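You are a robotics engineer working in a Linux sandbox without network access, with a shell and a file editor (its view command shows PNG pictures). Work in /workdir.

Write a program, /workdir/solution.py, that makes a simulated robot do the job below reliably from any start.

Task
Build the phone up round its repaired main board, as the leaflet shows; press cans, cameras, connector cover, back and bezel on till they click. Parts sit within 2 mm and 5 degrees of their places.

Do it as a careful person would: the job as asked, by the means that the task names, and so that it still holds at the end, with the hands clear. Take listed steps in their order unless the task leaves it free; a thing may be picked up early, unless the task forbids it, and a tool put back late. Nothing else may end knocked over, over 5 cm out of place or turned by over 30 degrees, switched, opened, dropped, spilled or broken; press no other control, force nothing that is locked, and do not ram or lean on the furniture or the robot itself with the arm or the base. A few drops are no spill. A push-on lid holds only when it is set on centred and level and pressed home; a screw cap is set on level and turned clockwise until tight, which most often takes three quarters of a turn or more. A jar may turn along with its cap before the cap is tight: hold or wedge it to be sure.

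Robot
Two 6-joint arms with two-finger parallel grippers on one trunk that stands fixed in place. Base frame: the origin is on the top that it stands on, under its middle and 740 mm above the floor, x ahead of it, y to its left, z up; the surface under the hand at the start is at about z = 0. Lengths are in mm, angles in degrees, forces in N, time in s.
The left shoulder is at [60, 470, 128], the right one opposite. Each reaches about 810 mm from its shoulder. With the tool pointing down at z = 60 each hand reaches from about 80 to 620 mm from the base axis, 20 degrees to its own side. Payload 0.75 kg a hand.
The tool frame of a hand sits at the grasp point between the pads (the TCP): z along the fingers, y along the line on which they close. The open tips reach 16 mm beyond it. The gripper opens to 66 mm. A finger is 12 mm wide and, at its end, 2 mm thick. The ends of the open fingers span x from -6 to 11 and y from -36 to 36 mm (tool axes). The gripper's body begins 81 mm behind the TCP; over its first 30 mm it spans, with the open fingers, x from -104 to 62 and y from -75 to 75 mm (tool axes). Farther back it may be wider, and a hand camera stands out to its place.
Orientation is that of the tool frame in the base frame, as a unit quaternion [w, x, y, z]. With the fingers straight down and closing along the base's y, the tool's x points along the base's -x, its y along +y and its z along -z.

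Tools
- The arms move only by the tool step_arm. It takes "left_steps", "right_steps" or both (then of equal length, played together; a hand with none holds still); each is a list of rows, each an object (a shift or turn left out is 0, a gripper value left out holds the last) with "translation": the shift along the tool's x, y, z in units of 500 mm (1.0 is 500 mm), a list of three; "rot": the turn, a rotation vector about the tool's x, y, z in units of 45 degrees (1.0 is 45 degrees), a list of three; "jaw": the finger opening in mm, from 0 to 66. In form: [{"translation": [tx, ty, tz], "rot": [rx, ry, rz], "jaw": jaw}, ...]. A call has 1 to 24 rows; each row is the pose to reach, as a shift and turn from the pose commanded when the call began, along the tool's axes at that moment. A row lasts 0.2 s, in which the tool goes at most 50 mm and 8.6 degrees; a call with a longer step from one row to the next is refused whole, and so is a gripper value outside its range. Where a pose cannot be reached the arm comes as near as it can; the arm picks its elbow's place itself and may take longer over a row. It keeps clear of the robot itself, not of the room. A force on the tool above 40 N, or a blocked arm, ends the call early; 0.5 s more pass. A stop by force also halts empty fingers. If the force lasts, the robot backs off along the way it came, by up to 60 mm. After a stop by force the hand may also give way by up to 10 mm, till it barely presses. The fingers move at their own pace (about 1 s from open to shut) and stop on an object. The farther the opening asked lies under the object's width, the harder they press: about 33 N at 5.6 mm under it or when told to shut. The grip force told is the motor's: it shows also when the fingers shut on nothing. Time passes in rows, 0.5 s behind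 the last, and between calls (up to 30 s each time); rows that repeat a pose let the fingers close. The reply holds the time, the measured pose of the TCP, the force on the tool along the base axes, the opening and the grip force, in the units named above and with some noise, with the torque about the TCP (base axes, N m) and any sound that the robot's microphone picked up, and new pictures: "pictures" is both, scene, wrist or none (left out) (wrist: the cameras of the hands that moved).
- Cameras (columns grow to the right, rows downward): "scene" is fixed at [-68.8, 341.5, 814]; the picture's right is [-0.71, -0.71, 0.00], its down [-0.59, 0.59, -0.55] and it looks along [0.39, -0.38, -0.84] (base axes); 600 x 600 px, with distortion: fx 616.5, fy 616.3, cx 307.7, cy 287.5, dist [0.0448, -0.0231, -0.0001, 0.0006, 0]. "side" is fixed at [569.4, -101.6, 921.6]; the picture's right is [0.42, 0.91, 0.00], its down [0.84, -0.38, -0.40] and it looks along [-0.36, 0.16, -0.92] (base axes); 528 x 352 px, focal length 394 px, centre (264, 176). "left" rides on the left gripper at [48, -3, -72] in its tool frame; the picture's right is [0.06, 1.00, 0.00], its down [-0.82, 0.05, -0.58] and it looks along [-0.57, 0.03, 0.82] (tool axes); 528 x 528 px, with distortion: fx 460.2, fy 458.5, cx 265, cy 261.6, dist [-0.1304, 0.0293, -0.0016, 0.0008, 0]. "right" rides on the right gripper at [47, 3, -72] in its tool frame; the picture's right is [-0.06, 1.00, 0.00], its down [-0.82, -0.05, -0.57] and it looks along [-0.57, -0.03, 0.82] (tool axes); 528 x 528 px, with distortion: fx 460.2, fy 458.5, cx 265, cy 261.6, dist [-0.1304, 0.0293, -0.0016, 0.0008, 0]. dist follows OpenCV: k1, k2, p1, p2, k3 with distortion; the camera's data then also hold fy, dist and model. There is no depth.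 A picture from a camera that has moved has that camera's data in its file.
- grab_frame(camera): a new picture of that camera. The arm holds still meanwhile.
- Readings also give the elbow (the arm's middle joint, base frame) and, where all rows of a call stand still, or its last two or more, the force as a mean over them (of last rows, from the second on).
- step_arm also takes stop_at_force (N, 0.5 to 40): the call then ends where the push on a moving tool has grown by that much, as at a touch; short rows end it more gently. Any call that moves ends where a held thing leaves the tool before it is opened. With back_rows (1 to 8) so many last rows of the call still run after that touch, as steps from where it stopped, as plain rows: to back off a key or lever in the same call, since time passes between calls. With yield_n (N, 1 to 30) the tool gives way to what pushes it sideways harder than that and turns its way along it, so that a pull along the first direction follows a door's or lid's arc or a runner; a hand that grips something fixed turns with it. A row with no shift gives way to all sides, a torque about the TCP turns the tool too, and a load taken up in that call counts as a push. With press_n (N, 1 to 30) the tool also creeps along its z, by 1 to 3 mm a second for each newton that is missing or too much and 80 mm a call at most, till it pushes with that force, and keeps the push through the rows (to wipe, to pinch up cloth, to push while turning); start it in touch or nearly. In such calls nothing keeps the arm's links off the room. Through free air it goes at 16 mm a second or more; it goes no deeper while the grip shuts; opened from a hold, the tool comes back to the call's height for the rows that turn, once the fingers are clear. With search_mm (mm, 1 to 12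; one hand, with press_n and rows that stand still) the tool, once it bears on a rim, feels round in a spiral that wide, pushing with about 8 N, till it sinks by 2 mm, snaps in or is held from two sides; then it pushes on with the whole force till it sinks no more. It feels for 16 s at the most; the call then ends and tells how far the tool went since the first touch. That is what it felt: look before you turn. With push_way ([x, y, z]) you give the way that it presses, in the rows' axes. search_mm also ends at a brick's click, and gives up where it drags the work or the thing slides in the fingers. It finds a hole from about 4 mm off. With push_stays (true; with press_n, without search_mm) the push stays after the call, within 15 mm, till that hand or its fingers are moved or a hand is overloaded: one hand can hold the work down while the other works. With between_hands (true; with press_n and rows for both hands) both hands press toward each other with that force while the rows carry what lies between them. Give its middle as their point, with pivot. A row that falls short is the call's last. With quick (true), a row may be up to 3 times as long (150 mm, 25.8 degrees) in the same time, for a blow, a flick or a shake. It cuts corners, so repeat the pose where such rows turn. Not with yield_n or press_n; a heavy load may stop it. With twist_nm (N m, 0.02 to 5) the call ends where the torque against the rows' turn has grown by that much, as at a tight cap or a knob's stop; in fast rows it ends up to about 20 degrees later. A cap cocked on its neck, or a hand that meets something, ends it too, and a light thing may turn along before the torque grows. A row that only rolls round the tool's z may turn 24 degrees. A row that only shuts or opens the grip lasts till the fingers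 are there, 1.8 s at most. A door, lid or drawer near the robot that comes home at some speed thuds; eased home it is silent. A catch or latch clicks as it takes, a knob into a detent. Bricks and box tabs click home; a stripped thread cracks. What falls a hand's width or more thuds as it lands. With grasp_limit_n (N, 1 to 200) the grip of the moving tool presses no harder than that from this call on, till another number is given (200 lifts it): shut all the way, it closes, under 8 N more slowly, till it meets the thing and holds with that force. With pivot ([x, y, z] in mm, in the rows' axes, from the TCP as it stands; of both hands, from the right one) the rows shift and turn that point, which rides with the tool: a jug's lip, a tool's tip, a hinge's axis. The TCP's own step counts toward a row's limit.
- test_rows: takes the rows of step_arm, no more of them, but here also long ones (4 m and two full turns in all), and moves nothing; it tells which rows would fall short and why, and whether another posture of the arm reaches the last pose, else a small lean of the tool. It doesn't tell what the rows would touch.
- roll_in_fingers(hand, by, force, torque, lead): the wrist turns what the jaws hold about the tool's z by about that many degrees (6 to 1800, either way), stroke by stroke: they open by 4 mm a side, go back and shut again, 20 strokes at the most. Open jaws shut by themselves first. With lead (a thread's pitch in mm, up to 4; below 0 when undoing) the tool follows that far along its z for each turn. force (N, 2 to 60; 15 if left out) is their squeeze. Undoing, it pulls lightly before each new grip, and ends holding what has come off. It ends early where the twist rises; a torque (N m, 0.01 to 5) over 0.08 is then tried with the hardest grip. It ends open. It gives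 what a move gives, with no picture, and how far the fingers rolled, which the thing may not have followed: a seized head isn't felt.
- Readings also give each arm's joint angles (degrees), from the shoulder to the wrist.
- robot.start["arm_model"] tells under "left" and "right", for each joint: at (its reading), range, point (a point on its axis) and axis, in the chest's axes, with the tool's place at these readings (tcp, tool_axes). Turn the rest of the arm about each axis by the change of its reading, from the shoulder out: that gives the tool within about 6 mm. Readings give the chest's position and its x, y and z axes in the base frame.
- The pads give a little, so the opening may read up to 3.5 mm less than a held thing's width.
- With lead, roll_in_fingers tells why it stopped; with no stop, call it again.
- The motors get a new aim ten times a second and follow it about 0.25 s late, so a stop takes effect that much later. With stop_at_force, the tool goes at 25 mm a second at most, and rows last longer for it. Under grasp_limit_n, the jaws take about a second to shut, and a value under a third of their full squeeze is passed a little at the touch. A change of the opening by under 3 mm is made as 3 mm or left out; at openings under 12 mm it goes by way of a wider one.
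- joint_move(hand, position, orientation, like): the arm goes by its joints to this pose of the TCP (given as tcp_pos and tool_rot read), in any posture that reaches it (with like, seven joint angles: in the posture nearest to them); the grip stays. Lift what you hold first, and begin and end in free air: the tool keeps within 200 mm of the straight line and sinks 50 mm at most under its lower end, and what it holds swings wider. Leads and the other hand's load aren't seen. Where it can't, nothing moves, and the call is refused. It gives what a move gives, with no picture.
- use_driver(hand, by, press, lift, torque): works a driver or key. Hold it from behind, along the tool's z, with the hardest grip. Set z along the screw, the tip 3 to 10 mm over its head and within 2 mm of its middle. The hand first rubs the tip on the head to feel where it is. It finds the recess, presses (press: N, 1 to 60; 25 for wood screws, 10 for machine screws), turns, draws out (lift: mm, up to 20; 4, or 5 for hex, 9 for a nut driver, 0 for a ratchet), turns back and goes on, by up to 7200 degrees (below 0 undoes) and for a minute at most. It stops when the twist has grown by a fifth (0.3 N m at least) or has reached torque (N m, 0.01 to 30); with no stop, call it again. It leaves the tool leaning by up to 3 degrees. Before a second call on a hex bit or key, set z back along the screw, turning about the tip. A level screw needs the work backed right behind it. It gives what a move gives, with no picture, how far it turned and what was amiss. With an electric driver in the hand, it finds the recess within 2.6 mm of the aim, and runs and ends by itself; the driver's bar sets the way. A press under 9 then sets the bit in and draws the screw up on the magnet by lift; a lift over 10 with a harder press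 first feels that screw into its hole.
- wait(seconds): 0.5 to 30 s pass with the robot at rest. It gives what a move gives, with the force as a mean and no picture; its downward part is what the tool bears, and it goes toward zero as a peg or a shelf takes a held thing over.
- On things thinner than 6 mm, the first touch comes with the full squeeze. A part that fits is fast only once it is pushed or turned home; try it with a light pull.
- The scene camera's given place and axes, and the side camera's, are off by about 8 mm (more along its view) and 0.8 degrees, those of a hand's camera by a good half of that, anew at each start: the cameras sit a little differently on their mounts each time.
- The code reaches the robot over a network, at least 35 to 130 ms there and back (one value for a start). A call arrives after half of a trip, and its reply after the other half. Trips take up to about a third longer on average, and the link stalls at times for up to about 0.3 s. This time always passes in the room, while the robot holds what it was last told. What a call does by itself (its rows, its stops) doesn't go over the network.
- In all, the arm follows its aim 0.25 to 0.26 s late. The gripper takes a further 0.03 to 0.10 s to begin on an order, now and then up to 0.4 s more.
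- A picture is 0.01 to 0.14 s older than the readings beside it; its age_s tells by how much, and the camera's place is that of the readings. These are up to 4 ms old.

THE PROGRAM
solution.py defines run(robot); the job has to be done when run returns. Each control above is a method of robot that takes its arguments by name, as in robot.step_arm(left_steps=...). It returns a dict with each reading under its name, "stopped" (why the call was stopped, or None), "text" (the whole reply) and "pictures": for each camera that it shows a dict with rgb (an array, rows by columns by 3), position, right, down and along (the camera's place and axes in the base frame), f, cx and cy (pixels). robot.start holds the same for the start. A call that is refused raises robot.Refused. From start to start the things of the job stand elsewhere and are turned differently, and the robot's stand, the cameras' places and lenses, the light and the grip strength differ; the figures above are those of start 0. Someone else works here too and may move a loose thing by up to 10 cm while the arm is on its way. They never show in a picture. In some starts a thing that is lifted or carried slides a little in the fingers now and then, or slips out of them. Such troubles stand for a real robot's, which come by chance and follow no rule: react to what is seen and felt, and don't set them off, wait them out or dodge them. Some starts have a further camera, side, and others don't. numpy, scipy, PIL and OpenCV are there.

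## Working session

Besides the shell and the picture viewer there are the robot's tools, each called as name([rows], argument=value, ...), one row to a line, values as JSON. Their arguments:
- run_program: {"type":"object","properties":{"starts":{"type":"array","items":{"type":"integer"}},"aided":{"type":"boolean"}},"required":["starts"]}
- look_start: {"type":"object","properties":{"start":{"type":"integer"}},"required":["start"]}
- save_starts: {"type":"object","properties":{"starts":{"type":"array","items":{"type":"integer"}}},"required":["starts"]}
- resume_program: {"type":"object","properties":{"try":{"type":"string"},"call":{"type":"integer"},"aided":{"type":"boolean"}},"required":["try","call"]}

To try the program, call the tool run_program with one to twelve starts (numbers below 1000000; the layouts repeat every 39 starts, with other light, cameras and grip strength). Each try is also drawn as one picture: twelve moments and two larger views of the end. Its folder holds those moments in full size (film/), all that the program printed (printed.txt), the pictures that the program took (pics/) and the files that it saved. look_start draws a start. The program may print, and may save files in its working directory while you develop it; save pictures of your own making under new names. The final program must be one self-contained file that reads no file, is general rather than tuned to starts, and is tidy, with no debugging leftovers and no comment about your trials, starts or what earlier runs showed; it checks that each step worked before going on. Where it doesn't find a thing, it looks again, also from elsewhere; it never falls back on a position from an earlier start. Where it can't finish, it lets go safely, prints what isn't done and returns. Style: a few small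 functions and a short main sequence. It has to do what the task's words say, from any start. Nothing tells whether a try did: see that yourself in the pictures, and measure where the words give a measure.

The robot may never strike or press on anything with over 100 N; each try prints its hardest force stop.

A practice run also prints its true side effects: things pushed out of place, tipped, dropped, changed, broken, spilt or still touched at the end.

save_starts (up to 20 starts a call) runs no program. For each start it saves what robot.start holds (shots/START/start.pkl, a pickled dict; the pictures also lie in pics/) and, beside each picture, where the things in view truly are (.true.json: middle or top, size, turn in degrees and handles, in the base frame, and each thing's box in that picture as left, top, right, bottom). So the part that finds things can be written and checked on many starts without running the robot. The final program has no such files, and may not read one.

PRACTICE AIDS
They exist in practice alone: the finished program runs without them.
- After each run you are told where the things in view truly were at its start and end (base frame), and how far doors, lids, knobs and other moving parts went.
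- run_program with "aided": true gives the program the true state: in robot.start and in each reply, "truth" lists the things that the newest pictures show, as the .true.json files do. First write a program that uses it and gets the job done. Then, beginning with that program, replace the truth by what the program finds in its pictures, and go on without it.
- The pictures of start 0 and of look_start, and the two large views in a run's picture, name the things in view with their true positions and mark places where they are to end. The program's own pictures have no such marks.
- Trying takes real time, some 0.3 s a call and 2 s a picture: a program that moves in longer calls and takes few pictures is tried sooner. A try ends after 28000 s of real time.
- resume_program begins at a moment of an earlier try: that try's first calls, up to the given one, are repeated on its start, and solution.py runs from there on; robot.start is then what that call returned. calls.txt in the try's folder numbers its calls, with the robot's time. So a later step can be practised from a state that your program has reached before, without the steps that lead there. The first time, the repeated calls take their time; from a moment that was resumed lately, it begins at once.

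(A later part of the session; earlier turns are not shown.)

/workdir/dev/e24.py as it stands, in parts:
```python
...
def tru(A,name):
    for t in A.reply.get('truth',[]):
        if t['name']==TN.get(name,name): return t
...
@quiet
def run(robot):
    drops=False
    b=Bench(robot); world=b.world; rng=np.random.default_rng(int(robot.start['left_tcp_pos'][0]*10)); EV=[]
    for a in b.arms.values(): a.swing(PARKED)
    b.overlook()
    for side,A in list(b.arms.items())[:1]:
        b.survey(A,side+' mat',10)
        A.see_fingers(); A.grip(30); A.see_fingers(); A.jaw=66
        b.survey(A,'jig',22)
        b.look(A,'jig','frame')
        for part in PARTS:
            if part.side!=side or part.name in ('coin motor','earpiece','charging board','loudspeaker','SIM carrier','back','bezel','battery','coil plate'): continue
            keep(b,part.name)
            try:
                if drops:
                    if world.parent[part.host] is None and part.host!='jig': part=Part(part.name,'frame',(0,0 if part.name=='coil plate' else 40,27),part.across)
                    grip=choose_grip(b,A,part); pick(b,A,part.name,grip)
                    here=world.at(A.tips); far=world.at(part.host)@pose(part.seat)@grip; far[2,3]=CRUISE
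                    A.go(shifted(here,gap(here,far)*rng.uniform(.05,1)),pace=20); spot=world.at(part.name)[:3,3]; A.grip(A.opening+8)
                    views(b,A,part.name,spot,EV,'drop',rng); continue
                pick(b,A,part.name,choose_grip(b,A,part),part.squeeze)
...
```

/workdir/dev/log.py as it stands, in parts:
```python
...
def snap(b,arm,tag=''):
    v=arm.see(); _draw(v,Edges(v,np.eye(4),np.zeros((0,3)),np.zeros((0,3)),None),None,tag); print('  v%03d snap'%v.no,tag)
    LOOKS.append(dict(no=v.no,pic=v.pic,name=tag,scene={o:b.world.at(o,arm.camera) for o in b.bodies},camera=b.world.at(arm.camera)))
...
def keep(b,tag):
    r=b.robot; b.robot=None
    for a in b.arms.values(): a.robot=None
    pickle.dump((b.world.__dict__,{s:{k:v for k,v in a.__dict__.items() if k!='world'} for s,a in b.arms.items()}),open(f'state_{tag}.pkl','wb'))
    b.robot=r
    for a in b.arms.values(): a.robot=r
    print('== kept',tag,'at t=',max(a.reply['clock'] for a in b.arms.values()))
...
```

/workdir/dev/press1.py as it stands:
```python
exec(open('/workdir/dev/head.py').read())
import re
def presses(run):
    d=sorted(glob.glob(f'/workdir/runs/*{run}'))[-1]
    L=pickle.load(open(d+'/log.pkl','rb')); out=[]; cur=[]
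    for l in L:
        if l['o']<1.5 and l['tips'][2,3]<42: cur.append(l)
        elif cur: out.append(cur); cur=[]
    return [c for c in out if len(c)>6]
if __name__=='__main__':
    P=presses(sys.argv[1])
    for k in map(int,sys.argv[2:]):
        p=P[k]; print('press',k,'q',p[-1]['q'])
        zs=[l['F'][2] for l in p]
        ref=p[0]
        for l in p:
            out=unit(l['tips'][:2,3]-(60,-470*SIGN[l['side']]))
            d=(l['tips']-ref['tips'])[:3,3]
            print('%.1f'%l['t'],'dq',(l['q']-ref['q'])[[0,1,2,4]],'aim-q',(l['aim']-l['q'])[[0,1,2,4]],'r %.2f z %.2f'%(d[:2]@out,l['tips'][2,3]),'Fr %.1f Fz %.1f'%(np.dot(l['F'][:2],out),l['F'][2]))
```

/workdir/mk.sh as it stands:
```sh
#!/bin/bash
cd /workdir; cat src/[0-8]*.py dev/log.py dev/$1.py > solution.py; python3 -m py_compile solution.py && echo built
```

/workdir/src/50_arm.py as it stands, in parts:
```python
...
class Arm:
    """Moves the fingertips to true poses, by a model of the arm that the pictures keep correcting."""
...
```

```bash
cd /workdir && for d in runs/031_start*; do echo "== $d"; grep -E "pressed|press |TROUBLE" $d/full.txt; done; grep -E "v push|pressed" runs/031_start14/full.txt | head -70;  grep -E "v push|pressed" runs/031_start20/full.txt | tail -7; python dev/press1.py 031_start14 1 2
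```

```text
== runs/031_start1
  ok pressed large can 16 q2 57 lean 4 [-0.67  1.24 -2.5 ] True [-0.34 -0.21  0.03  0.41  0.62  0.6 ]
  ok pressed small can 12 q2 59 lean 8 [-0.97  1.13 -2.71] True [-0.24 -0.11 -0.3  -0.09  0.19 -0.27]
  ok pressed large camera 16 q2 60 lean 0 [-0.09  0.19 -2.01] True [-0.35 -0.18  0.53 -0.2  -0.41 -0.2 ]
  ok pressed small camera 12 q2 64 lean 0 [-0.11  0.38 -2.21] True [-0.18 -0.1   0.27  0.07 -0.45 -0.18]
  ok pressed connector cover 16 q2 57 lean 0 [-0.14  0.82 -2.19] True [ 0.28 -0.19  0.38  0.23 -0.06 -0.51]
== runs/031_start14
  ok pressed large can 12 q2 56 lean 24 [-0.9   2.38 -1.16] True [-0.02 -0.1  -0.68 -0.05  0.71 -0.53]
BAD pressed small can 24 q2 59 lean 28 [-1.37  3.46 -1.89] True [ 0.21  0.02  0.42  0.23  0.41 -3.88]
  press stopped in row 4 (left hand): the force on the tool passed its limit at 40 N (the readings are from after the stop)
BAD pressed large camera 28 q2 57 lean 20 [-0.47  1.43 -1.  ] True [-0.17 -0.22  0.06 -0.45  0.82 -0.6 ]
  ok pressed small camera 20 q2 61 lean 20 [-1.75  3.17 -2.17] True [-0.33 -0.33  0.35 -0.09  0.27  0.64]
BAD pressed connector cover 24 q2 55 lean 20 [-0.01  1.94 -1.64] True [ 0.1   0.48  0.5  -0.14  0.17  0.88]
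== runs/031_start20
  ok pressed large can 16 q2 56 lean 12 [-1.27  1.85 -2.21] True [-0.4  -0.29 -0.05  0.43  0.09  0.96]
  ok pressed small can 20 q2 58 lean 16 [-1.53  2.3  -1.87] True [-0.21 -0.22 -0.16 -0.11 -0.31 -0.48]
  ok pressed large camera 12 q2 55 lean 8 [-0.75  0.91 -2.28] True [-0.62 -0.57 -0.14  0.3   0.36  0.15]
  ok pressed small camera 12 q2 60 lean 8 [-0.42  0.94 -2.02] True [-0.1  -0.04  0.02 -0.07  0.3   0.11]
BAD pressed connector cover 20 q2 61 lean 12 [-0.91  1.41 -0.99] True [-0.08 -0.03  0.09  0.17 -0.02  0.59]
== runs/031_start31
  ok pressed large can 16 q2 55 lean 16 [-0.91  2.1  -2.17] True [-0.36 -0.26 -0.12  0.18  0.37  0.11]
  ok pressed small can 8 q2 57 lean 20 [-0.51  1.8  -2.  ] True [-0.33 -0.19 -0.34  0.05  0.03  0.53]
  ok pressed large camera 12 q2 57 lean 13 [-0.23  1.1  -1.01] True [-0.18 -0.04 -0.46 -0.26 -0.3   0.5 ]
  press stopped in row 4 (left hand): the force on the tool passed its limit at 40 N (the readings are from after the stop)
  ok pressed small camera 28 q2 59 lean 12 [-0.62  2.27 -1.15] True [-0.18 -0.09  0.14  0.17  0.28  0.52]
  ok pressed connector cover 8 q2 61 lean 16 [-0.94  1.21 -1.19] True [-0.31 -0.11 -0.17  0.12  0.32  0.38]
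== runs/031_start5
  ok pressed large can 12 q2 58 lean 16 [-0.62  1.24 -2.01] True [-0.23 -0.24 -0.32 -0.02  0.18  2.16]
  ok pressed small can 12 q2 60 lean 20 [-0.24  1.56 -1.82] True [-0.22 -0.19 -0.37  0.18  0.28 -0.34]
  ok pressed large camera 12 q2 58 lean 12 [-0.74  1.26 -1.81] True [-0.09  0.02 -0.35  0.52  0.74  0.35]
  ok pressed small camera 16 q2 55 lean 8 [-0.61  0.44 -1.7 ] True [-0.12 -0.09  0.06 -0.03 -0.08  0.07]
  ok pressed connector cover 16 q2 55 lean 12 [-0.92  0.94 -1.8 ] True [ 0.28  0.14  0.75 -0.08  0.44  0.05]
== runs/031_start7
  ok pressed large can 12 q2 60 lean 25 [-1.03  1.31 -1.92] True [-0.2  -0.18 -0.45  0.06  0.73 -0.14]
  ok pressed small can 12 q2 54 lean 24 [-1.48  1.7  -1.92] True [-0.11  0.03 -0.6   0.07 -0.13  0.35]
  ok pressed large camera 8 q2 59 lean 20 [-1.05  0.97 -1.22] True [-0.24 -0.06 -0.96 -0.68  0.94  0.  ]
  ok pressed small camera 20 q2 57 lean 16 [-0.95  1.16 -1.81] True [-0.23 -0.13 -0.14  0.09  0.38 -0.24]
  ok pressed connector cover 20 q2 58 lean 20 [-1.17  1.8  -2.02] True [ 0.39  0.34  0.67 -0.01  0.6  -0.76]
  v push 4 [ 0.02  0.57 -0.59] [13.0, -20.4, 8.7]
  v push 8 [-0.76  2.33 -0.57] [-8.3, 13.6, 8.4]
  v push 12 [-0.9   2.38 -1.16] [9.7, -17.9, 18.0]
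  ok pressed large can 12 q2 56 lean 24 [-0.9   2.38 -1.16] True [-0.02 -0.1  -0.68 -0.05  0.71 -0.53]
  v push 4 [-0.52  0.96 -1.38] [9.9, -16.6, 7.2]
  v push 8 [-0.83  1.66 -1.76] [1.8, -2.3, 10.8]
  v push 12 [-0.89  1.87 -1.94] [3.7, -5.1, 13.4]
  v push 16 [-1.13  1.92 -1.57] [4.5, -9.3, 17.1]
  v push 20 [-1.38  3.36 -1.79] [3.6, -3.3, 19.4]
  v push 24 [-1.37  3.46 -1.89] [11.9, -21.6, 29.6]
BAD pressed small can 24 q2 59 lean 28 [-1.37  3.46 -1.89] True [ 0.21  0.02  0.42  0.23  0.41 -3.88]
  v push 4 [-0.29  0.76 -0.48] [0.6, -0.5, 4.3]
  v push 8 [-0.23  0.95 -0.83] [-0.6, -0.2, 9.1]
  v push 12 [-0.25  1.07 -0.96] [13.3, -21.1, 17.7]
  v push 16 [-0.35  1.28 -0.97] [1.6, -0.8, 14.4]
  v push 20 [-0.47  1.33 -1.1 ] [5.2, -5.2, 17.8]
  v push 24 [-0.47  1.43 -1.  ] [5.2, -5.0, 20.5]
BAD pressed large camera 28 q2 57 lean 20 [-0.47  1.43 -1.  ] True [-0.17 -0.22  0.06 -0.45  0.82 -0.6 ]
  v push 4 [-0.27  0.42 -0.61] [9.9, -17.1, 6.9]
  v push 8 [-0.87  1.35 -1.04] [-1.7, 5.8, 8.1]
  v push 12 [-0.82  1.46 -0.93] [12.4, -19.8, 18.7]
  v push 16 [-1.56  2.51 -0.99] [-3.6, 6.7, 13.9]
  v push 20 [-1.75  3.17 -2.17] [-3.3, 6.8, 18.5]
  ok pressed small camera 20 q2 61 lean 20 [-1.75  3.17 -2.17] True [-0.33 -0.33  0.35 -0.09  0.27  0.64]
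  v push 4 [-0.03  0.53 -0.84] [1.6, -0.7, 3.9]
  v push 8 [-0.13  1.09 -1.17] [-4.5, 8.7, 7.2]
  v push 12 [-0.07  1.34 -1.32] [2.7, -2.2, 14.3]
  v push 16 [-0.06  1.55 -1.44] [7.1, -13.4, 18.3]
  v push 20 [ 0.08  1.62 -1.52] [9.1, -13.9, 21.3]
  v push 24 [-0.01  1.94 -1.64] [15.7, -24.7, 27.1]
BAD pressed connector cover 24 q2 55 lean 20 [-0.01  1.94 -1.64] True [ 0.1   0.48  0.5  -0.14  0.17  0.88]
  ok pressed small camera 12 q2 60 lean 8 [-0.42  0.94 -2.02] True [-0.1  -0.04  0.02 -0.07  0.3   0.11]
  v push 4 [-0.39  0.51 -0.6 ] [2.7, -3.4, 3.8]
  v push 8 [-0.7   0.94 -0.53] [7.5, -12.1, 11.9]
  v push 12 [-0.8   1.04 -0.73] [8.9, -13.1, 17.1]
  v push 16 [-0.79  1.34 -0.83] [7.9, -11.9, 17.9]
  v push 20 [-0.91  1.41 -0.99] [14.1, -22.6, 24.7]
BAD pressed connector cover 20 q2 61 lean 12 [-0.91  1.41 -0.99] True [-0.08 -0.03  0.09  0.17 -0.02  0.59]
press 1 q [60.97 45.33 59.37 -8.25 48.86 -0.01]
221.6 dq [0. 0. 0. 0.] aim-q [0.   0.21 0.05 0.02] r 0.00 z 34.76 Fr -10.0 Fz -2.1
222.6 dq [ 0.   -0.05  0.37 -0.3 ] aim-q [-0.1   0.21  0.27 -0.23] r -0.63 z 33.33 Fr 17.0 Fz 1.7
223.5 dq [-0.04 -0.09  0.55 -0.52] aim-q [-0.01  0.3   0.25 -0.21] r -0.63 z 32.91 Fr 15.8 Fz 2.1
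224.5 dq [-0.02 -0.14  0.71 -0.71] aim-q [-0.04  0.39  0.18 -0.14] r -0.62 z 32.79 Fr 14.1 Fz 2.3
225.5 dq [-0.02 -0.13  0.72 -0.74] aim-q [-0.03  0.4   0.24 -0.21] r -0.62 z 32.59 Fr 9.0 Fz 2.4
226.5 dq [ 0.01 -0.13  0.74 -0.85] aim-q [-0.06  0.47  0.22 -0.17] r -0.31 z 32.66 Fr 9.9 Fz 3.0
227.4 dq [ 0.01 -0.14  0.79 -0.9 ] aim-q [-0.06  0.2   0.14  0.18] r -0.39 z 32.46 Fr 4.3 Fz 0.2
228.4 dq [-0.06 -0.14  0.75 -0.67] aim-q [0.02 0.21 0.1  0.03] r -0.97 z 32.41 Fr -5.2 Fz -2.3
230.2 dq [-0.03 -0.19  1.06 -0.75] aim-q [-0.03  1.16  0.38  0.61] r -2.06 z 31.03 Fr 19.3 Fz 7.2
232.2 dq [-0.06 -0.29  1.27 -0.77] aim-q [-0.    2.36  0.56  0.92] r -2.82 z 30.65 Fr 2.9 Fz 10.8
233.8 dq [-0.08 -0.34  1.41 -0.88] aim-q [0.01 2.96 0.81 1.31] r -3.04 z 30.46 Fr 6.3 Fz 13.4
235.4 dq [-0.12 -0.38  1.41 -0.8 ] aim-q [0.05 3.56 1.2  1.51] r -3.20 z 30.84 Fr 10.3 Fz 17.1
237.0 dq [-0.13 -0.45  1.46 -0.44] aim-q [0.05 4.18 1.54 1.43] r -4.57 z 30.62 Fr 4.7 Fz 19.4
238.6 dq [-0.14 -0.47  1.51 -0.47] aim-q [0.06 4.74 1.88 1.72] r -4.65 z 30.52 Fr 24.7 Fz 29.6
243.9 dq [-0.05 -0.33  1.   -0.24] aim-q [-0.01  0.37 -0.15 -0.35] r -3.29 z 32.06 Fr -14.5 Fz -1.0
244.9 dq [-0.02 -0.38  1.06 -0.56] aim-q [-0.04  0.24 -0.31 -0.11] r -2.40 z 32.73 Fr -16.8 Fz -3.8
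press 2 q [58.03 45.21 57.26 -8.19 58.95 -0.04]
311.5 dq [0. 0. 0. 0.] aim-q [ 0.05  0.14  0.15 -0.03] r 0.00 z 35.44 Fr 1.8 Fz 0.3
312.5 dq [ 0.01 -0.01  0.03 -0.01] aim-q [ 0.09  0.04  0.66 -0.44] r -0.06 z 35.44 Fr 7.7 Fz 1.4
313.4 dq [ 0.06 -0.1   0.38 -0.37] aim-q [ 0.01  0.06  0.55 -0.26] r -0.28 z 34.51 Fr 16.8 Fz 1.3
314.4 dq [ 0.02 -0.05  0.52 -0.46] aim-q [-0.02 -0.04  0.55 -0.26] r -0.66 z 33.24 Fr 18.2 Fz 2.4
316.4 dq [ 0.06 -0.18  0.83 -0.59] aim-q [-0.03  1.2   0.35  0.53] r -1.46 z 32.76 Fr 0.7 Fz 4.3
318.2 dq [-0.08 -0.12  0.78 -0.51] aim-q [0.1  2.21 0.77 0.7 ] r -1.59 z 32.41 Fr -0.2 Fz 9.1
319.8 dq [ 0.02 -0.21  0.99 -0.71] aim-q [-0.01  2.87  0.93  1.1 ] r -1.70 z 32.28 Fr 24.9 Fz 17.7
321.2 dq [ 0.03 -0.27  1.1  -0.76] aim-q [-0.02  3.46  1.18  1.36] r -1.93 z 32.26 Fr 1.5 Fz 14.4
322.5 dq [-0.02 -0.26  1.1  -0.74] aim-q [0.03 3.98 1.55 1.54] r -2.04 z 32.13 Fr 7.2 Fz 17.8
323.9 dq [-0.03 -0.29  1.14 -0.74] aim-q [0.04 4.54 1.88 1.75] r -2.12 z 32.23 Fr 7.0 Fz 20.5
325.3 dq [ 0.04 -0.34  1.18 -0.91] aim-q [-0.04  5.13  2.21  2.12] r -1.61 z 32.80 Fr 12.4 Fz 4.2
```

```bash
cd /workdir && python - <<'EOF'
s=open('dev/e24.py').read()
s=s.replace("@quiet\ndef run(robot):","""_push=Arm.push; CUR=[None,None]
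def _p(self,q,force):
    _push(self,q,force); snap(CUR[0],self,'push %s %d'%(CUR[1],-force[2])); t=tru(self,CUR[1]); print('  v truth',t and (t['centre'],t['yaw'],t.get('tilt')))
Arm.push=_p
@quiet
def run(robot):""").replace("keep(b,part.name)","keep(b,part.name); CUR[:]=b,part.name")
open('dev/e25.py','w').write(s)
EOF
./mk.sh e25
```

```text
built
```

run_program(starts=[14,19,20], aided=true)

```text
start 14: the program ran to its end; ended at 511 s after 339 calls; force stops 2, the hardest at 40 N; side effects: none; picture: runs/032_start14/film.png
truly, at the start (base frame, mm): repaired main board middle [287.0, 202.0, 16.0], turned -91.0 degrees; phone earpiece middle [405.0, 116.0, 15.0], turned -91.0 degrees; coin motor middle [285.0, 122.0, 15.0], turned -91.0 degrees; loudspeaker box middle [462.0, 202.0, 16.0], turned -91.0 degrees; small charging board middle [460.0, 132.0, 15.0], turned -91.0 degrees; flat phone battery middle [230.0, -252.0, 15.0], turned -63.0 degrees; charging coil plate middle [302.0, -216.0, 13.0], turned -63.0 degrees; sim card carrier middle [372.0, -167.0, 15.0], turned -63.0 degrees; large shield can middle [352.0, 210.0, 14.0], turned -91.0 degrees; small shield can middle [351.0, 165.0, 14.0], turned -91.0 degrees; connector cover middle [350.0, 117.0, 14.0], turned -91.0 degrees; large camera middle [407.0, 209.0, 15.0], turned -91.0 degrees; small camera middle [406.0, 164.0, 15.0], turned -91.0 degrees; teal phone back middle [317.0, -314.0, 14.0], turned -63.0 degrees; camera bezel middle [409.0, -230.0, 14.0], turned -63.0 degrees; open phone frame middle [358.0, -50.0, 27.0], turned -90.0 degrees
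truly, at the end (base frame, mm): repaired main board middle [398.0, -49.0, 28.0], turned -90.0 degrees; phone earpiece middle [405.0, 116.0, 15.0], turned -91.0 degrees; coin motor middle [285.0, 122.0, 15.0], turned -91.0 degrees; loudspeaker box middle [462.0, 202.0, 16.0], turned -91.0 degrees; small charging board middle [460.0, 132.0, 15.0], turned -91.0 degrees; flat phone battery middle [230.0, -252.0, 15.0], turned -63.0 degrees; charging coil plate middle [302.0, -216.0, 13.0], turned -63.0 degrees; sim card carrier middle [372.0, -167.0, 15.0], turned -63.0 degrees; large shield can middle [403.0, -50.0, 27.0], turned -90.0 degrees; small shield can middle [338.0, -64.0, 26.0], turned 100.0 degrees; connector cover middle [385.0, -50.0, 27.0], turned -90.0 degrees; large camera middle [407.0, -30.0, 28.0], turned -90.0 degrees; small camera middle [390.0, -30.0, 28.0], turned -91.0 degrees; teal phone back middle [317.0, -314.0, 14.0], turned -63.0 degrees; camera bezel middle [409.0, -230.0, 14.0], turned -63.0 degrees; wide parts board middle [324.0, -261.0, 7.0], turned -63.0 degrees
BAD placed small can drop 2.0 [ 2.65 -1.33  1.16] [ 0.24 -0.04  0.04  0.68  0.13 -0.05] True [ 1.43 -1.41  1.09  0.39  0.17  0.16]
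  press stopped in row 3 (left hand): the force on the tool passed its limit at 40 N (the readings are from after the stop)
BAD pressed small can 24 q2 59 lean 29 [-0.8   2.12 -0.94] False [ 1.84 -1.43  0.68  0.01  0.94  0.18]
  press stopped in row 4 (left hand): the force on the tool passed its limit at 40 N (the readings are from after the stop)

start 19: the program ran to its end; ended at 553 s after 389 calls; force stops 1, the hardest at 40 N; side effects: none; picture: runs/032_start19/film.png
truly, at the start (base frame, mm): repaired main board middle [228.0, 138.0, 16.0], turned -93.0 degrees; phone earpiece middle [343.0, 48.0, 15.0], turned -93.0 degrees; coin motor middle [224.0, 58.0, 15.0], turned -93.0 degrees; loudspeaker box middle [403.0, 133.0, 16.0], turned -93.0 degrees; small charging board middle [399.0, 63.0, 15.0], turned -93.0 degrees; flat phone battery middle [191.0, -194.0, 15.0], turned -88.0 degrees; charging coil plate middle [271.0, -192.0, 13.0], turned -88.0 degrees; sim card carrier middle [355.0, -177.0, 15.0], turned -88.0 degrees; large shield can middle [294.0, 144.0, 14.0], turned -93.0 degrees; small shield can middle [291.0, 99.0, 14.0], turned -93.0 degrees; connector cover middle [289.0, 51.0, 14.0], turned -93.0 degrees; large camera middle [348.0, 141.0, 15.0], turned -93.0 degrees; small camera middle [346.0, 96.0, 15.0], turned -93.0 degrees; teal phone back middle [244.0, -288.0, 14.0], turned -88.0 degrees; camera bezel middle [363.0, -249.0, 14.0], turned -88.0 degrees; small parts board middle [311.0, 98.0, 7.0], turned -93.0 degrees
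truly, at the end (base frame, mm): repaired main board middle [398.0, -49.0, 28.0], turned -90.0 degrees; phone earpiece middle [343.0, 48.0, 15.0], turned -93.0 degrees; coin motor middle [224.0, 58.0, 15.0], turned -93.0 degrees; loudspeaker box middle [403.0, 133.0, 16.0], turned -93.0 degrees; small charging board middle [399.0, 63.0, 15.0], turned -93.0 degrees; flat phone battery middle [191.0, -194.0, 15.0], turned -88.0 degrees; charging coil plate middle [271.0, -192.0, 13.0], turned -88.0 degrees; sim card carrier middle [355.0, -177.0, 15.0], turned -88.0 degrees; large shield can middle [403.0, -50.0, 27.0], turned -90.0 degrees; small shield can middle [394.0, -69.0, 27.0], turned -90.0 degrees; connector cover middle [385.0, -50.0, 27.0], turned -91.0 degrees; large camera middle [407.0, -30.0, 28.0], turned -90.0 degrees; small camera middle [390.0, -30.0, 29.0], turned -90.0 degrees; teal phone back middle [244.0, -288.0, 14.0], turned -88.0 degrees; camera bezel middle [363.0, -249.0, 14.0], turned -88.0 degrees; wide parts board middle [272.0, -242.0, 7.0], turned -88.0 degrees
BAD placed small can drop 2.5 [0.03 0.01 0.67] [ 0.2  -0.25 -0.37 -0.11  0.37  0.26] True [-0.02  0.96  0.25 -0.14 -0.03  0.36]
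  press stopped in row 3 (left hand): the force on the tool passed its limit at 40 N (the readings are from after the stop)
BAD pressed small camera 28 q2 58 lean 16 [-1.91  1.13 -1.69] True [-0.03  0.05  0.56  0.14  0.12  0.34]

start 20: the program ran to its end; ended at 530 s after 355 calls; force stops 1, the hardest at 40 N; side effects: none; picture: runs/032_start20/film.png
truly, at the start (base frame, mm): repaired main board middle [200.0, 190.0, 16.0], turned -75.0 degrees; phone earpiece middle [337.0, 140.0, 15.0], turned -75.0 degrees; coin motor middle [221.0, 113.0, 15.0], turned -75.0 degrees; loudspeaker box middle [368.0, 239.0, 16.0], turned -75.0 degrees; small charging board middle [386.0, 172.0, 15.0], turned -75.0 degrees; flat phone battery middle [235.0, -222.0, 15.0], turned -57.0 degrees; charging coil plate middle [302.0, -178.0, 13.0], turned -57.0 degrees; sim card carrier middle [367.0, -122.0, 15.0], turned -57.0 degrees; large shield can middle [261.0, 216.0, 14.0], turned -75.0 degrees; small shield can middle [272.0, 173.0, 14.0], turned -75.0 degrees; connector cover middle [284.0, 126.0, 14.0], turned -75.0 degrees; large camera middle [314.0, 230.0, 15.0], turned -75.0 degrees; small camera middle [325.0, 187.0, 15.0], turned -75.0 degrees; teal phone back middle [328.0, -274.0, 14.0], turned -57.0 degrees; camera bezel middle [410.0, -180.0, 14.0], turned -57.0 degrees; open phone frame middle [358.0, 0.0, 27.0], turned -90.0 degrees
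truly, at the end (base frame, mm): repaired main board middle [398.0, 1.0, 28.0], turned -90.0 degrees; phone earpiece middle [337.0, 140.0, 15.0], turned -75.0 degrees; coin motor middle [221.0, 113.0, 15.0], turned -75.0 degrees; loudspeaker box middle [368.0, 239.0, 16.0], turned -75.0 degrees; small charging board middle [386.0, 172.0, 15.0], turned -75.0 degrees; flat phone battery middle [235.0, -222.0, 15.0], turned -57.0 degrees; charging coil plate middle [302.0, -178.0, 13.0], turned -57.0 degrees; sim card carrier middle [367.0, -122.0, 15.0], turned -57.0 degrees; large shield can middle [403.0, 0.0, 27.0], turned -90.0 degrees; small shield can middle [394.0, -19.0, 27.0], turned -89.0 degrees; connector cover middle [385.0, 0.0, 27.0], turned -91.0 degrees; large camera middle [407.0, 20.0, 30.0], turned -85.0 degrees; small camera middle [390.0, 20.0, 28.0], turned -90.0 degrees; teal phone back middle [328.0, -274.0, 14.0], turned -57.0 degrees; camera bezel middle [410.0, -180.0, 14.0], turned -57.0 degrees; small heat pad middle [275.0, -503.0, 10.0], turned -90.0 degrees
  press stopped in row 4 (left hand): the force on the tool passed its limit at 40 N (the readings are from after the stop)
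BAD pressed large camera 24 q2 55 lean 9 [-1.63  1.1  -0.69] True [ 0.08  0.31  0.2   0.17 -0.23  0.15]
```

```bash
cd /workdir && for s in 14 19 20; do echo == $s; grep -E "v push|pressed|v truth|snap push|placed|held" runs/032_start$s/full.txt | sed 's/^  //' | awk '/snap/{printf "%s ",$1;next} /truth/{printf "%s ",$0;next} {print}' | cut -c1-170; done; cat dev/show.py
```

```text
== 14
ok held main board 37.5 [-1.18 -0.09 -0.44] tilt 20
ok placed main board drop 7.9 [-1.25 -0.08 -0.38] [-0.   -0.02 -0.02 -0.13  0.05  0.02] True [ 0.13 -0.03 -0.21 -0.12 -0.23  0.16]
ok held large can 21.6 [-0.52 -0.    0.32] tilt 24
ok placed large can drop 2.3 [-0.57  0.    0.38] [-0.06 -0.12  0.15  0.27 -0.05 -0.36] True [ 0.27 -0.38  0.39 -0.15  0.24  0.31]
v027 v truth ([404.0, -51.0, 28.0], -90.0, 0) v push 4 [-0.03  0.63 -0.99] [9.3, -15.7, 6.4]
v028 v truth ([403.0, -50.0, 28.0], -90.0, 2) v push 8 [-0.7   1.31 -1.31] [10.0, -14.8, 14.0]
v029 v truth ([403.0, -50.0, 27.0], -90.0, 1) v push 12 [-1.65  3.16 -1.91] [1.1, -1.2, 14.9]
v030 v truth ([403.0, -50.0, 27.0], -90.0, 0) ok pressed large can 12 q2 56 lean 24 [-1.65  3.16 -1.91] True [-0.14 -0.19 -0.51 -0.17  0.48  0.22]
ok held small can 13.7 [ 2.58 -1.28  1.17] tilt 24
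BAD placed small can drop 2.0 [ 2.65 -1.33  1.16] [ 0.24 -0.04  0.04  0.68  0.13 -0.05] True [ 1.43 -1.41  1.09  0.39  0.17  0.16]
v043 v truth ([393.0, -71.0, 28.0], -90.0, 2) v push 4 [-0.55  0.86 -0.53] [1.0, -0.7, 4.1]
v044 v truth ([392.0, -71.0, 28.0], -90.0, 2) v push 8 [-0.67  1.42 -0.88] [-4.4, 7.8, 8.4]
v045 v truth ([392.0, -71.0, 28.0], -90.0, 2) v push 12 [-0.72  1.5  -1.02] [1.1, -1.5, 14.1]
v046 v truth ([392.0, -70.0, 28.0], -90.0, 2) v push 16 [-0.91  1.81 -1.03] [6.5, -11.2, 19.6]
v047 v truth ([392.0, -70.0, 28.0], -90.0, 3) v push 20 [-0.8   2.12 -0.94] [9.1, -12.6, 21.9]
BAD pressed small can 24 q2 59 lean 29 [-0.8   2.12 -0.94] False [ 1.84 -1.43  0.68  0.01  0.94  0.18]
ok held large camera 11.8 [0.12 0.01 1.63] tilt 20
ok placed large camera drop 1.2 [ 0.15 -0.    1.59] [-0.15 -0.04  0.08  0.47  0.17 -0.32] True [ 0.23  0.28  0.24  0.15  0.74 -0.15]
v060 v truth ([407.0, -30.0, 29.0], -90.0, 1) v push 4 [-0.3   1.11 -0.5 ] [-0.3, 0.0, 3.5]
v061 v truth ([407.0, -29.0, 29.0], -90.0, 2) v push 8 [-0.81  1.51 -0.71] [-5.1, 7.7, 7.5]
v062 v truth ([407.0, -30.0, 28.0], -90.0, 6) v push 12 [-0.77  1.62 -1.82] [8.5, -12.8, 16.5]
v063 v truth ([407.0, -30.0, 28.0], -90.0, 0) ok pressed large camera 12 q2 56 lean 20 [-0.77  1.62 -1.82] True [-0.16 -0.04 -0.67  0.06  1.15 -0.11]
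ok held small camera 9.0 [-0.54  0.02  0.58] tilt 16
ok placed small camera drop 1.7 [-0.54  0.01  0.6 ] [-0.13  0.03 -0.27  0.15  0.19 -0.08] True [ 0.36  0.24  0.29 -0.03  0.45 -0.26]
v076 v truth ([390.0, -30.0, 29.0], -90.0, 5) v push 4 [-0.4   0.5  -1.08] [3.1, -7.2, 6.5]
v077 v truth ([390.0, -29.0, 29.0], -90.0, 7) v push 8 [-1.1   1.6  -0.89] [-3.4, 7.4, 8.2]
v078 v truth ([390.0, -30.0, 29.0], -91.0, 6) v push 12 [-1.    1.93 -1.14] [-1.5, 3.1, 12.3]
v079 v truth ([390.0, -30.0, 29.0], -91.0, 6) v push 16 [-0.96  2.   -1.18] [11.7, -19.2, 19.7]
v080 v truth ([390.0, -29.0, 29.0], -91.0, 6) v push 20 [-1.05  2.1  -1.18] [5.8, -8.8, 20.9]
ok pressed small camera 24 q2 61 lean 20 [-1.05  2.1  -1.18] True [-0.13 -0.12 -0.14 -0.1   0.8  -0.36]
ok held connector cover 19.6 [-0.56  0.05  0.64] tilt 28
ok placed connector cover drop 3.8 [-0.56  0.08  0.62] [-0.18 -0.12 -0.24  0.28  0.04 -0.15] True [ 0.33  0.13  0.26  0.02 -0.5   1.42]
v093 v truth ([385.0, -51.0, 28.0], -87.0, 1) v push 4 [-0.3   0.91 -0.79] [3.5, -7.8, 5.6]
v094 v truth ([384.0, -50.0, 28.0], -89.0, 1) v push 8 [-0.69  2.36 -0.98] [6.1, -11.8, 12.6]
v095 v truth ([384.0, -50.0, 28.0], -90.0, 3) v push 12 [-0.71  2.51 -1.2 ] [5.2, -9.3, 14.9]
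v096 v truth ([385.0, -50.0, 27.0], -89.0, 5) v push 16 [-0.67  2.82 -2.01] [-1.3, 5.3, 12.5]
v097 v truth ([385.0, -50.0, 27.0], -90.0, 0) ok pressed connector cover 16 q2 55 lean 20 [-0.67  2.82 -2.01] False [ 0.33 -0.12  0.49  0.06  0.04  2.31]
== 19
ok held main board 37.7 [-0.53 -0.12 -0.83] tilt 20
ok placed main board drop 8.4 [-0.49 -0.11 -0.86] [-0.09 -0.17 -0.24  0.24  0.43 -0.17] True [ 0.01  0.13 -0.2  -0.14 -0.22 -0.23]
ok held large can 21.7 [-0.28 -0.02 -0.22] tilt 20
ok placed large can drop 2.5 [-0.3  -0.04 -0.18] [-0.07 -0.03 -0.06 -0.    0.11  0.15] True [ 0.29  0.12  0.37 -0.08  0.42  0.12]
v027 v truth ([404.0, -51.0, 28.0], -90.0, 0) v push 4 [-0.49  0.59 -0.69] [7.4, -8.6, 7.4]
v028 v truth ([404.0, -50.0, 27.0], -90.0, 0) v push 8 [-0.7   0.98 -1.69] [0.7, 0.1, 10.3]
v029 v truth ([404.0, -50.0, 27.0], -90.0, 0) ok pressed large can 8 q2 61 lean 24 [-0.7   0.98 -1.69] True [-0.19 -0.19 -0.45 -0.07  0.53  0.01]
ok held small can 13.9 [-0.02  0.01  0.66] tilt 24
BAD placed small can drop 2.5 [0.03 0.01 0.67] [ 0.2  -0.25 -0.37 -0.11  0.37  0.26] True [-0.02  0.96  0.25 -0.14 -0.03  0.36]
v042 v truth ([396.0, -69.0, 28.0], -90.0, 1) v push 4 [-0.34  0.31 -0.9 ] [5.2, -9.7, 5.3]
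v043 v truth ([395.0, -69.0, 28.0], -90.0, 2) v push 8 [-1.61  1.83 -1.4 ] [3.7, -7.4, 12.4]
v044 v truth ([395.0, -69.0, 27.0], -90.0, 6) v push 12 [-2.01  1.83 -2.31] [5.3, -12.3, 15.8]
v045 v truth ([396.0, -70.0, 27.0], -90.0, 0) ok pressed small can 12 q2 56 lean 24 [-2.01  1.83 -2.31] True [ 0.   -0.05 -0.64  0.11  0.16  0.27]
ok held large camera 11.8 [-0.29 -0.06  0.96] tilt 16
ok placed large camera drop 1.3 [-0.26 -0.06  0.94] [ 0.06 -0.13  0.02  0.16  0.23 -0.04] True [ 0.23 -0.05  0.11  0.1   0.79 -0.17]
v058 v truth ([408.0, -30.0, 29.0], -90.0, 1) v push 4 [-0.54  0.81 -0.6 ] [-1.8, 1.4, 4.0]
v059 v truth ([408.0, -30.0, 29.0], -90.0, 1) v push 8 [-1.09  1.58 -0.99] [0.3, -0.1, 12.2]
v060 v truth ([408.0, -30.0, 29.0], -90.0, 1) v push 12 [-1.17  1.51 -1.28] [-2.9, 4.1, 13.0]
v061 v truth ([407.0, -30.0, 28.0], -90.0, 2) v push 16 [-1.5   1.43 -1.68] [4.7, -8.0, 18.3]
v062 v truth ([407.0, -30.0, 28.0], -90.0, 3) v push 20 [-2.    1.23 -2.08] [8.4, -13.6, 22.4]
v063 v truth ([407.0, -30.0, 28.0], -90.0, 0) ok pressed large camera 20 q2 60 lean 20 [-2.    1.23 -2.08] True [-0.39 -0.29 -0.67 -0.53  1.18 -0.15]
ok held small camera 9.1 [ 0.53 -0.    0.2 ] tilt 12
ok placed small camera drop 1.8 [ 0.55 -0.02  0.21] [ 0.11  0.16 -0.39  0.01  0.17  0.  ] True [ 0.41 -0.05  0.35  0.06  0.08 -0.03]
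v076 v truth ([391.0, -30.0, 29.0], -91.0, 3) v push 4 [-0.81  0.54 -0.79] [0.3, -2.2, 4.4]
v077 v truth ([390.0, -30.0, 29.0], -91.0, 5) v push 8 [-1.28  0.88 -1.48] [3.3, -7.2, 11.9]
v078 v truth ([390.0, -30.0, 29.0], -91.0, 7) v push 12 [-1.45  0.95 -1.38] [-2.3, 1.2, 12.3]
v079 v truth ([390.0, -29.0, 29.0], -91.0, 7) v push 16 [-1.55  1.05 -1.58] [6.1, -10.9, 17.6]
v080 v truth ([390.0, -29.0, 29.0], -91.0, 6) v push 20 [-1.68  1.02 -1.69] [3.8, -6.7, 19.9]
v081 v truth ([390.0, -29.0, 29.0], -91.0, 7) v push 24 [-1.91  1.13 -1.69] [0.5, -1.5, 19.7]
BAD pressed small camera 28 q2 58 lean 16 [-1.91  1.13 -1.69] True [-0.03  0.05  0.56  0.14  0.12  0.34]
ok held connector cover 19.7 [-0.03 -0.92 -0.21] tilt 24
ok placed connector cover drop 6.7 [-0.03 -0.92 -0.21] [-0.11  0.26 -0.53  0.4  -0.03  0.02] True [-0.05  0.26  0.48  0.03  0.29 -0.46]
v094 v truth ([384.0, -50.0, 28.0], -90.0, 0) v push 4 [-0.86  1.22 -0.48] [-10.3, 16.5, 1.5]
v095 v truth ([385.0, -50.0, 28.0], -91.0, 3) v push 8 [-0.76  1.12 -1.38] [9.7, -13.6, 14.9]
v096 v truth ([385.0, -50.0, 27.0], -90.0, 3) v push 12 [-0.63  1.09 -1.88] [7.7, -14.7, 17.1]
v097 v truth ([385.0, -50.0, 27.0], -91.0, 0) ok pressed connector cover 12 q2 59 lean 20 [-0.63  1.09 -1.88] True [-0.34  0.44  0.25  0.15  0.53 -0.41]
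== 20
ok held main board 37.5 [ 0.12 -0.05 -1.34] tilt 12
ok placed main board drop 8.3 [ 0.1  -0.05 -1.34] [-0.09 -0.2  -0.09  0.2   0.22  0.15] True [-0.17  0.03 -0.24 -0.06 -0.12 -0.  ]
ok held large can 21.7 [-0.27 -0.1  -0.46] tilt 12
ok placed large can drop 2.2 [-0.27 -0.08 -0.43] [-0.17  0.09 -0.32  0.26  0.19 -0.05] True [0.2  0.19 0.5  0.03 0.26 0.45]
v027 v truth ([404.0, -1.0, 28.0], -90.0, 0) v push 4 [-0.63  0.63 -1.02] [12.8, -18.0, 9.5]
v028 v truth ([404.0, 0.0, 28.0], -90.0, 1) v push 8 [-0.96  1.43 -1.02] [8.4, -11.2, 12.9]
v029 v truth ([404.0, 0.0, 27.0], -90.0, 3) v push 12 [-1.16  1.63 -1.22] [1.9, -2.4, 14.9]
v030 v truth ([404.0, 0.0, 27.0], -90.0, 1) v push 16 [-1.46  1.43 -1.72] [0.8, -0.4, 16.9]
v031 v truth ([403.0, 0.0, 27.0], -90.0, 0) ok pressed large can 16 q2 56 lean 13 [-1.46  1.43 -1.72] True [-0.23 -0.21 -0.31  0.28  0.3   0.38]
ok held small can 13.9 [-0.34 -0.06 -0.6 ] tilt 12
ok placed small can drop 2.9 [-0.35 -0.05 -0.61] [ 0.12 -0.09  0.24  0.43  0.27 -0.01] True [-0.11 -0.12  0.31 -0.11 -0.23  0.27]
v044 v truth ([394.0, -18.0, 28.0], -90.0, 1) v push 4 [-0.74  0.33 -0.73] [1.0, -0.4, 3.6]
v045 v truth ([394.0, -18.0, 28.0], -90.0, 1) v push 8 [-0.93  0.53 -1.03] [1.6, -2.7, 9.8]
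v046 v truth ([394.0, -18.0, 28.0], -90.0, 3) v push 12 [-1.16  0.7  -1.29] [3.4, -5.3, 14.0]
v047 v truth ([394.0, -19.0, 27.0], -90.0, 5) v push 16 [-1.18  0.84 -1.73] [9.3, -12.1, 16.9]
v048 v truth ([394.0, -19.0, 27.0], -89.0, 0) ok pressed small can 16 q2 59 lean 16 [-1.18  0.84 -1.73] True [-0.36 -0.29 -0.04  0.12 -0.18  0.51]
ok held large camera 11.8 [0.38 0.   0.36] tilt 8
ok placed large camera drop 1.3 [ 0.39 -0.    0.33] [ 0.09 -0.07 -0.16  0.54  0.18 -0.04] True [-0.23 -0.32 -0.17  0.11 -0.    0.13]
v061 v truth ([409.0, 19.0, 29.0], -84.0, 7) v push 4 [-0.46  0.47 -1.18] [13.5, -18.1, 10.4]
v062 v truth ([408.0, 20.0, 29.0], -84.0, 7) v push 8 [-1.34  1.2  -0.9 ] [2.9, -2.9, 11.9]
v063 v truth ([408.0, 20.0, 29.0], -85.0, 7) v push 12 [-1.47  1.3  -0.99] [0.4, 0.4, 13.9]
v064 v truth ([407.0, 20.0, 28.0], -85.0, 7) v push 16 [-1.67  1.33 -1.11] [0.3, -1.7, 16.1]
v065 v truth ([407.0, 20.0, 29.0], -85.0, 6) v push 20 [-1.63  1.1  -0.69] [-0.4, 0.3, 19.6]
BAD pressed large camera 24 q2 55 lean 9 [-1.63  1.1  -0.69] True [ 0.08  0.31  0.2   0.17 -0.23  0.15]
ok held small camera 9.0 [-0.13 -0.01 -0.19] tilt 4
ok placed small camera drop 1.4 [-0.14 -0.02 -0.17] [ 0.11 -0.16 -0.17 -0.02  0.31  0.17] True [ 0.1  -0.28  0.12 -0.08  0.06  0.32]
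v078 v truth ([390.0, 20.0, 29.0], -90.0, 2) v push 4 [-0.2  0.3 -0.3] [6.5, -9.8, 6.5]
v079 v truth ([390.0, 21.0, 29.0], -90.0, 2) v push 8 [-0.53  1.23 -0.72] [-1.4, 3.0, 7.2]
v080 v truth ([390.0, 21.0, 29.0], -90.0, 3) v push 12 [-0.63  1.33 -1.12] [8.0, -13.2, 15.5]
v081 v truth ([390.0, 21.0, 29.0], -90.0, 3) v push 16 [-0.53  1.33 -1.12] [0.8, -0.1, 15.0]
v082 v truth ([390.0, 20.0, 28.0], -90.0, 6) v push 20 [-0.29  1.1  -1.5 ] [-0.5, 1.8, 16.2]
v083 v truth ([390.0, 20.0, 28.0], -90.0, 0) ok pressed small camera 20 q2 60 lean 8 [-0.29  1.1  -1.5 ] True [-0.23 -0.16  0.2  -0.23  0.29  0.2 ]
ok held connector cover 19.8 [ 0.21 -0.15 -0.77] tilt 12
ok placed connector cover drop 5.3 [ 0.2  -0.12 -0.76] [-0.18 -0.15 -0.02  0.31  0.26  0.16] True [ 0.08  0.29  0.34 -0.    0.09 -0.8 ]
v096 v truth ([385.0, 0.0, 28.0], -91.0, 1) v push 4 [-0.39  0.7  -1.1 ] [11.7, -17.7, 8.4]
v097 v truth ([384.0, 1.0, 28.0], -91.0, 1) v push 8 [-0.62  1.1  -1.2 ] [-0.4, 0.0, 8.4]
v098 v truth ([384.0, 1.0, 28.0], -91.0, 1) v push 12 [-0.96  1.2  -1.09] [-4.9, 8.0, 10.4]
v099 v truth ([384.0, 1.0, 28.0], -91.0, 2) v push 16 [-1.06  1.3  -1.39] [6.5, -10.0, 18.2]
v100 v truth ([385.0, 0.0, 27.0], -91.0, 4) v push 20 [-1.18  1.5  -1.78] [7.1, -10.4, 19.5]
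v101 v truth ([385.0, 0.0, 27.0], -91.0, 0) ok pressed connector cover 20 q2 61 lean 12 [-1.18  1.5  -1.78] True [ 0.34  0.17  0.65 -0.01 -0.11 -0.96]
#!/usr/bin/env python3
# usage: show.py dir cols x0 y0 x1 y1 scale n n n ...   (crop in 528-px rotated coords)
import sys,cv2,numpy as np,glob
d=sys.argv[1]; 
if not d.startswith('/'): d=sorted(glob.glob(f'/workdir/runs/*{d}'))[-1]
cols=int(sys.argv[2]); x0,y0,x1,y1=[int(x)*2 for x in sys.argv[3:7]]; sc=float(sys.argv[7]); ims=[]
for n in sys.argv[8:]:
    f=glob.glob(f'{d}/**/v{int(n):03d}.jpg',recursive=True)[0]
    im=cv2.resize(cv2.imread(f)[y0:y1,x0:x1],None,fx=sc/2,fy=sc/2,interpolation=cv2.INTER_AREA if sc<2 else cv2.INTER_CUBIC); cv2.putText(im,n,(3,16),0,.55,(0,0,255),2); ims.append(im)
while len(ims)%cols: ims.append(ims[0]*0)
cv2.imwrite('/workdir/dev/m.png',np.vstack([np.hstack(ims[k:k+cols]) for k in range(0,len(ims),cols)]))
```

```bash
cd /workdir && python dev/show.py 032_start19 4 174 130 354 330 1.6 76 77 79 81 58 60 62 63 && cp dev/m.png dev/m1.png && python dev/show.py 032_start20 4 174 130 354 330 1.6 61 62 64 65 78 80 82 83 && python -c "
import cv2,numpy as np
cv2.imwrite('/workdir/dev/m.png',np.vstack([cv2.imread('/workdir/dev/m1.png'),cv2.imread('/workdir/dev/m.png')]))"
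```

```text
(no output)
```

View /workdir/dev/m.png

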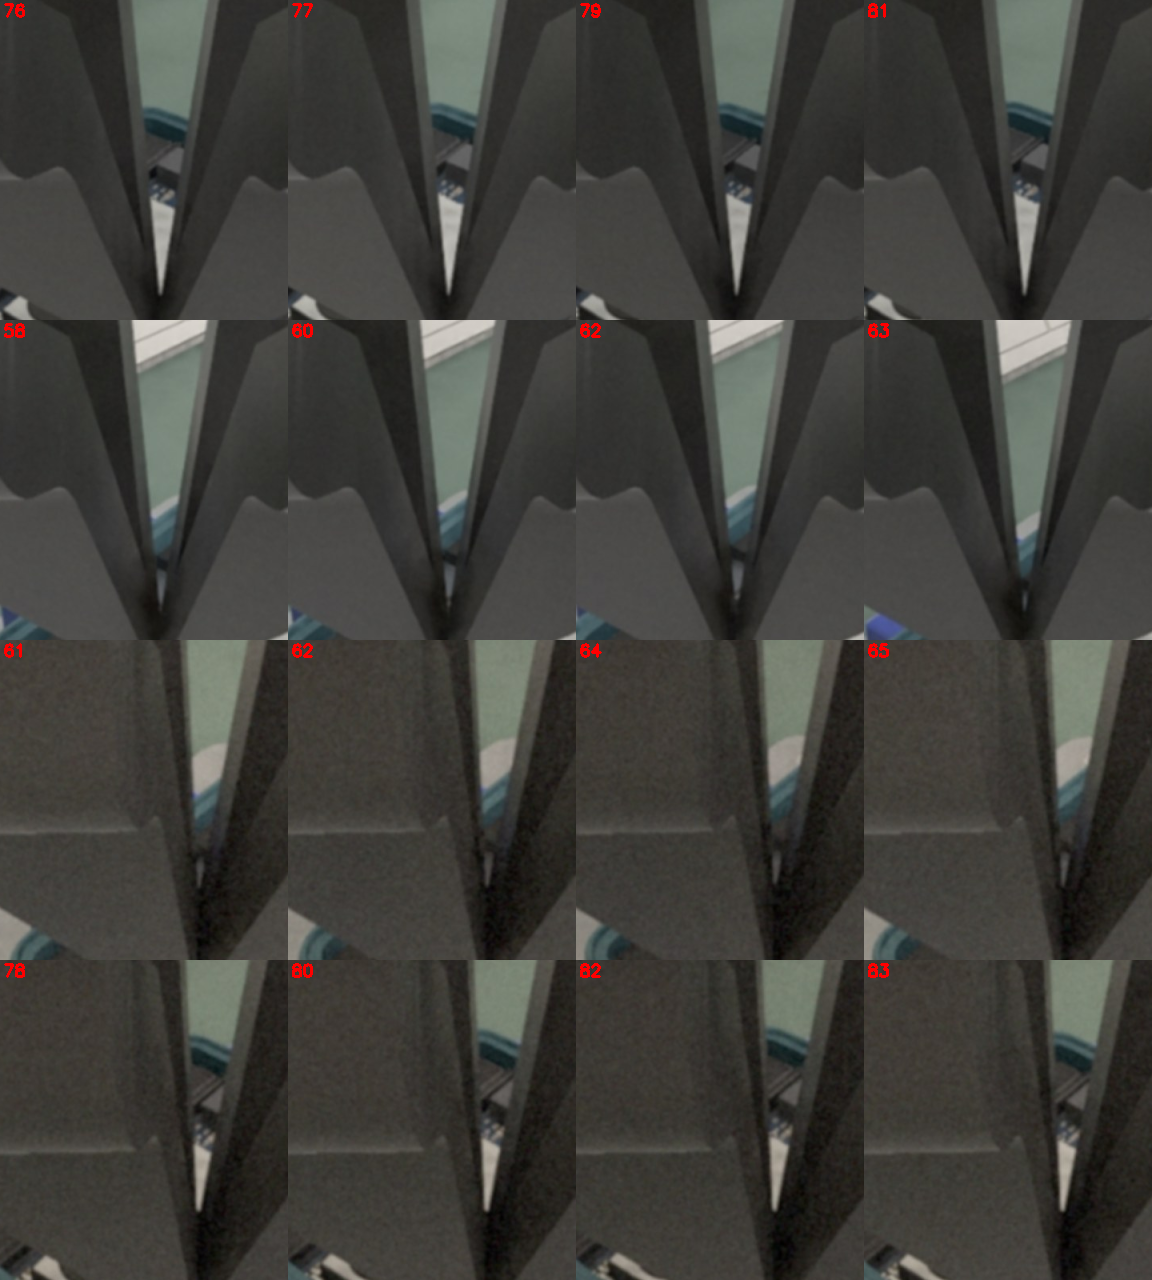

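```bash
cd /workdir && python dev/show.py 032_start19 4 194 310 334 450 2 76 77 79 81 58 60 62 63 && cp dev/m.png dev/m1.png && python dev/show.py 032_start20 4 214 290 354 430 2 61 62 64 65 78 80 82 83 && python -c "
import cv2,numpy as np
cv2.imwrite('/workdir/dev/m.png',np.vstack([cv2.imread('/workdir/dev/m1.png'),cv2.imread('/workdir/dev/m.png')]))"
```

```text
(no output)
```

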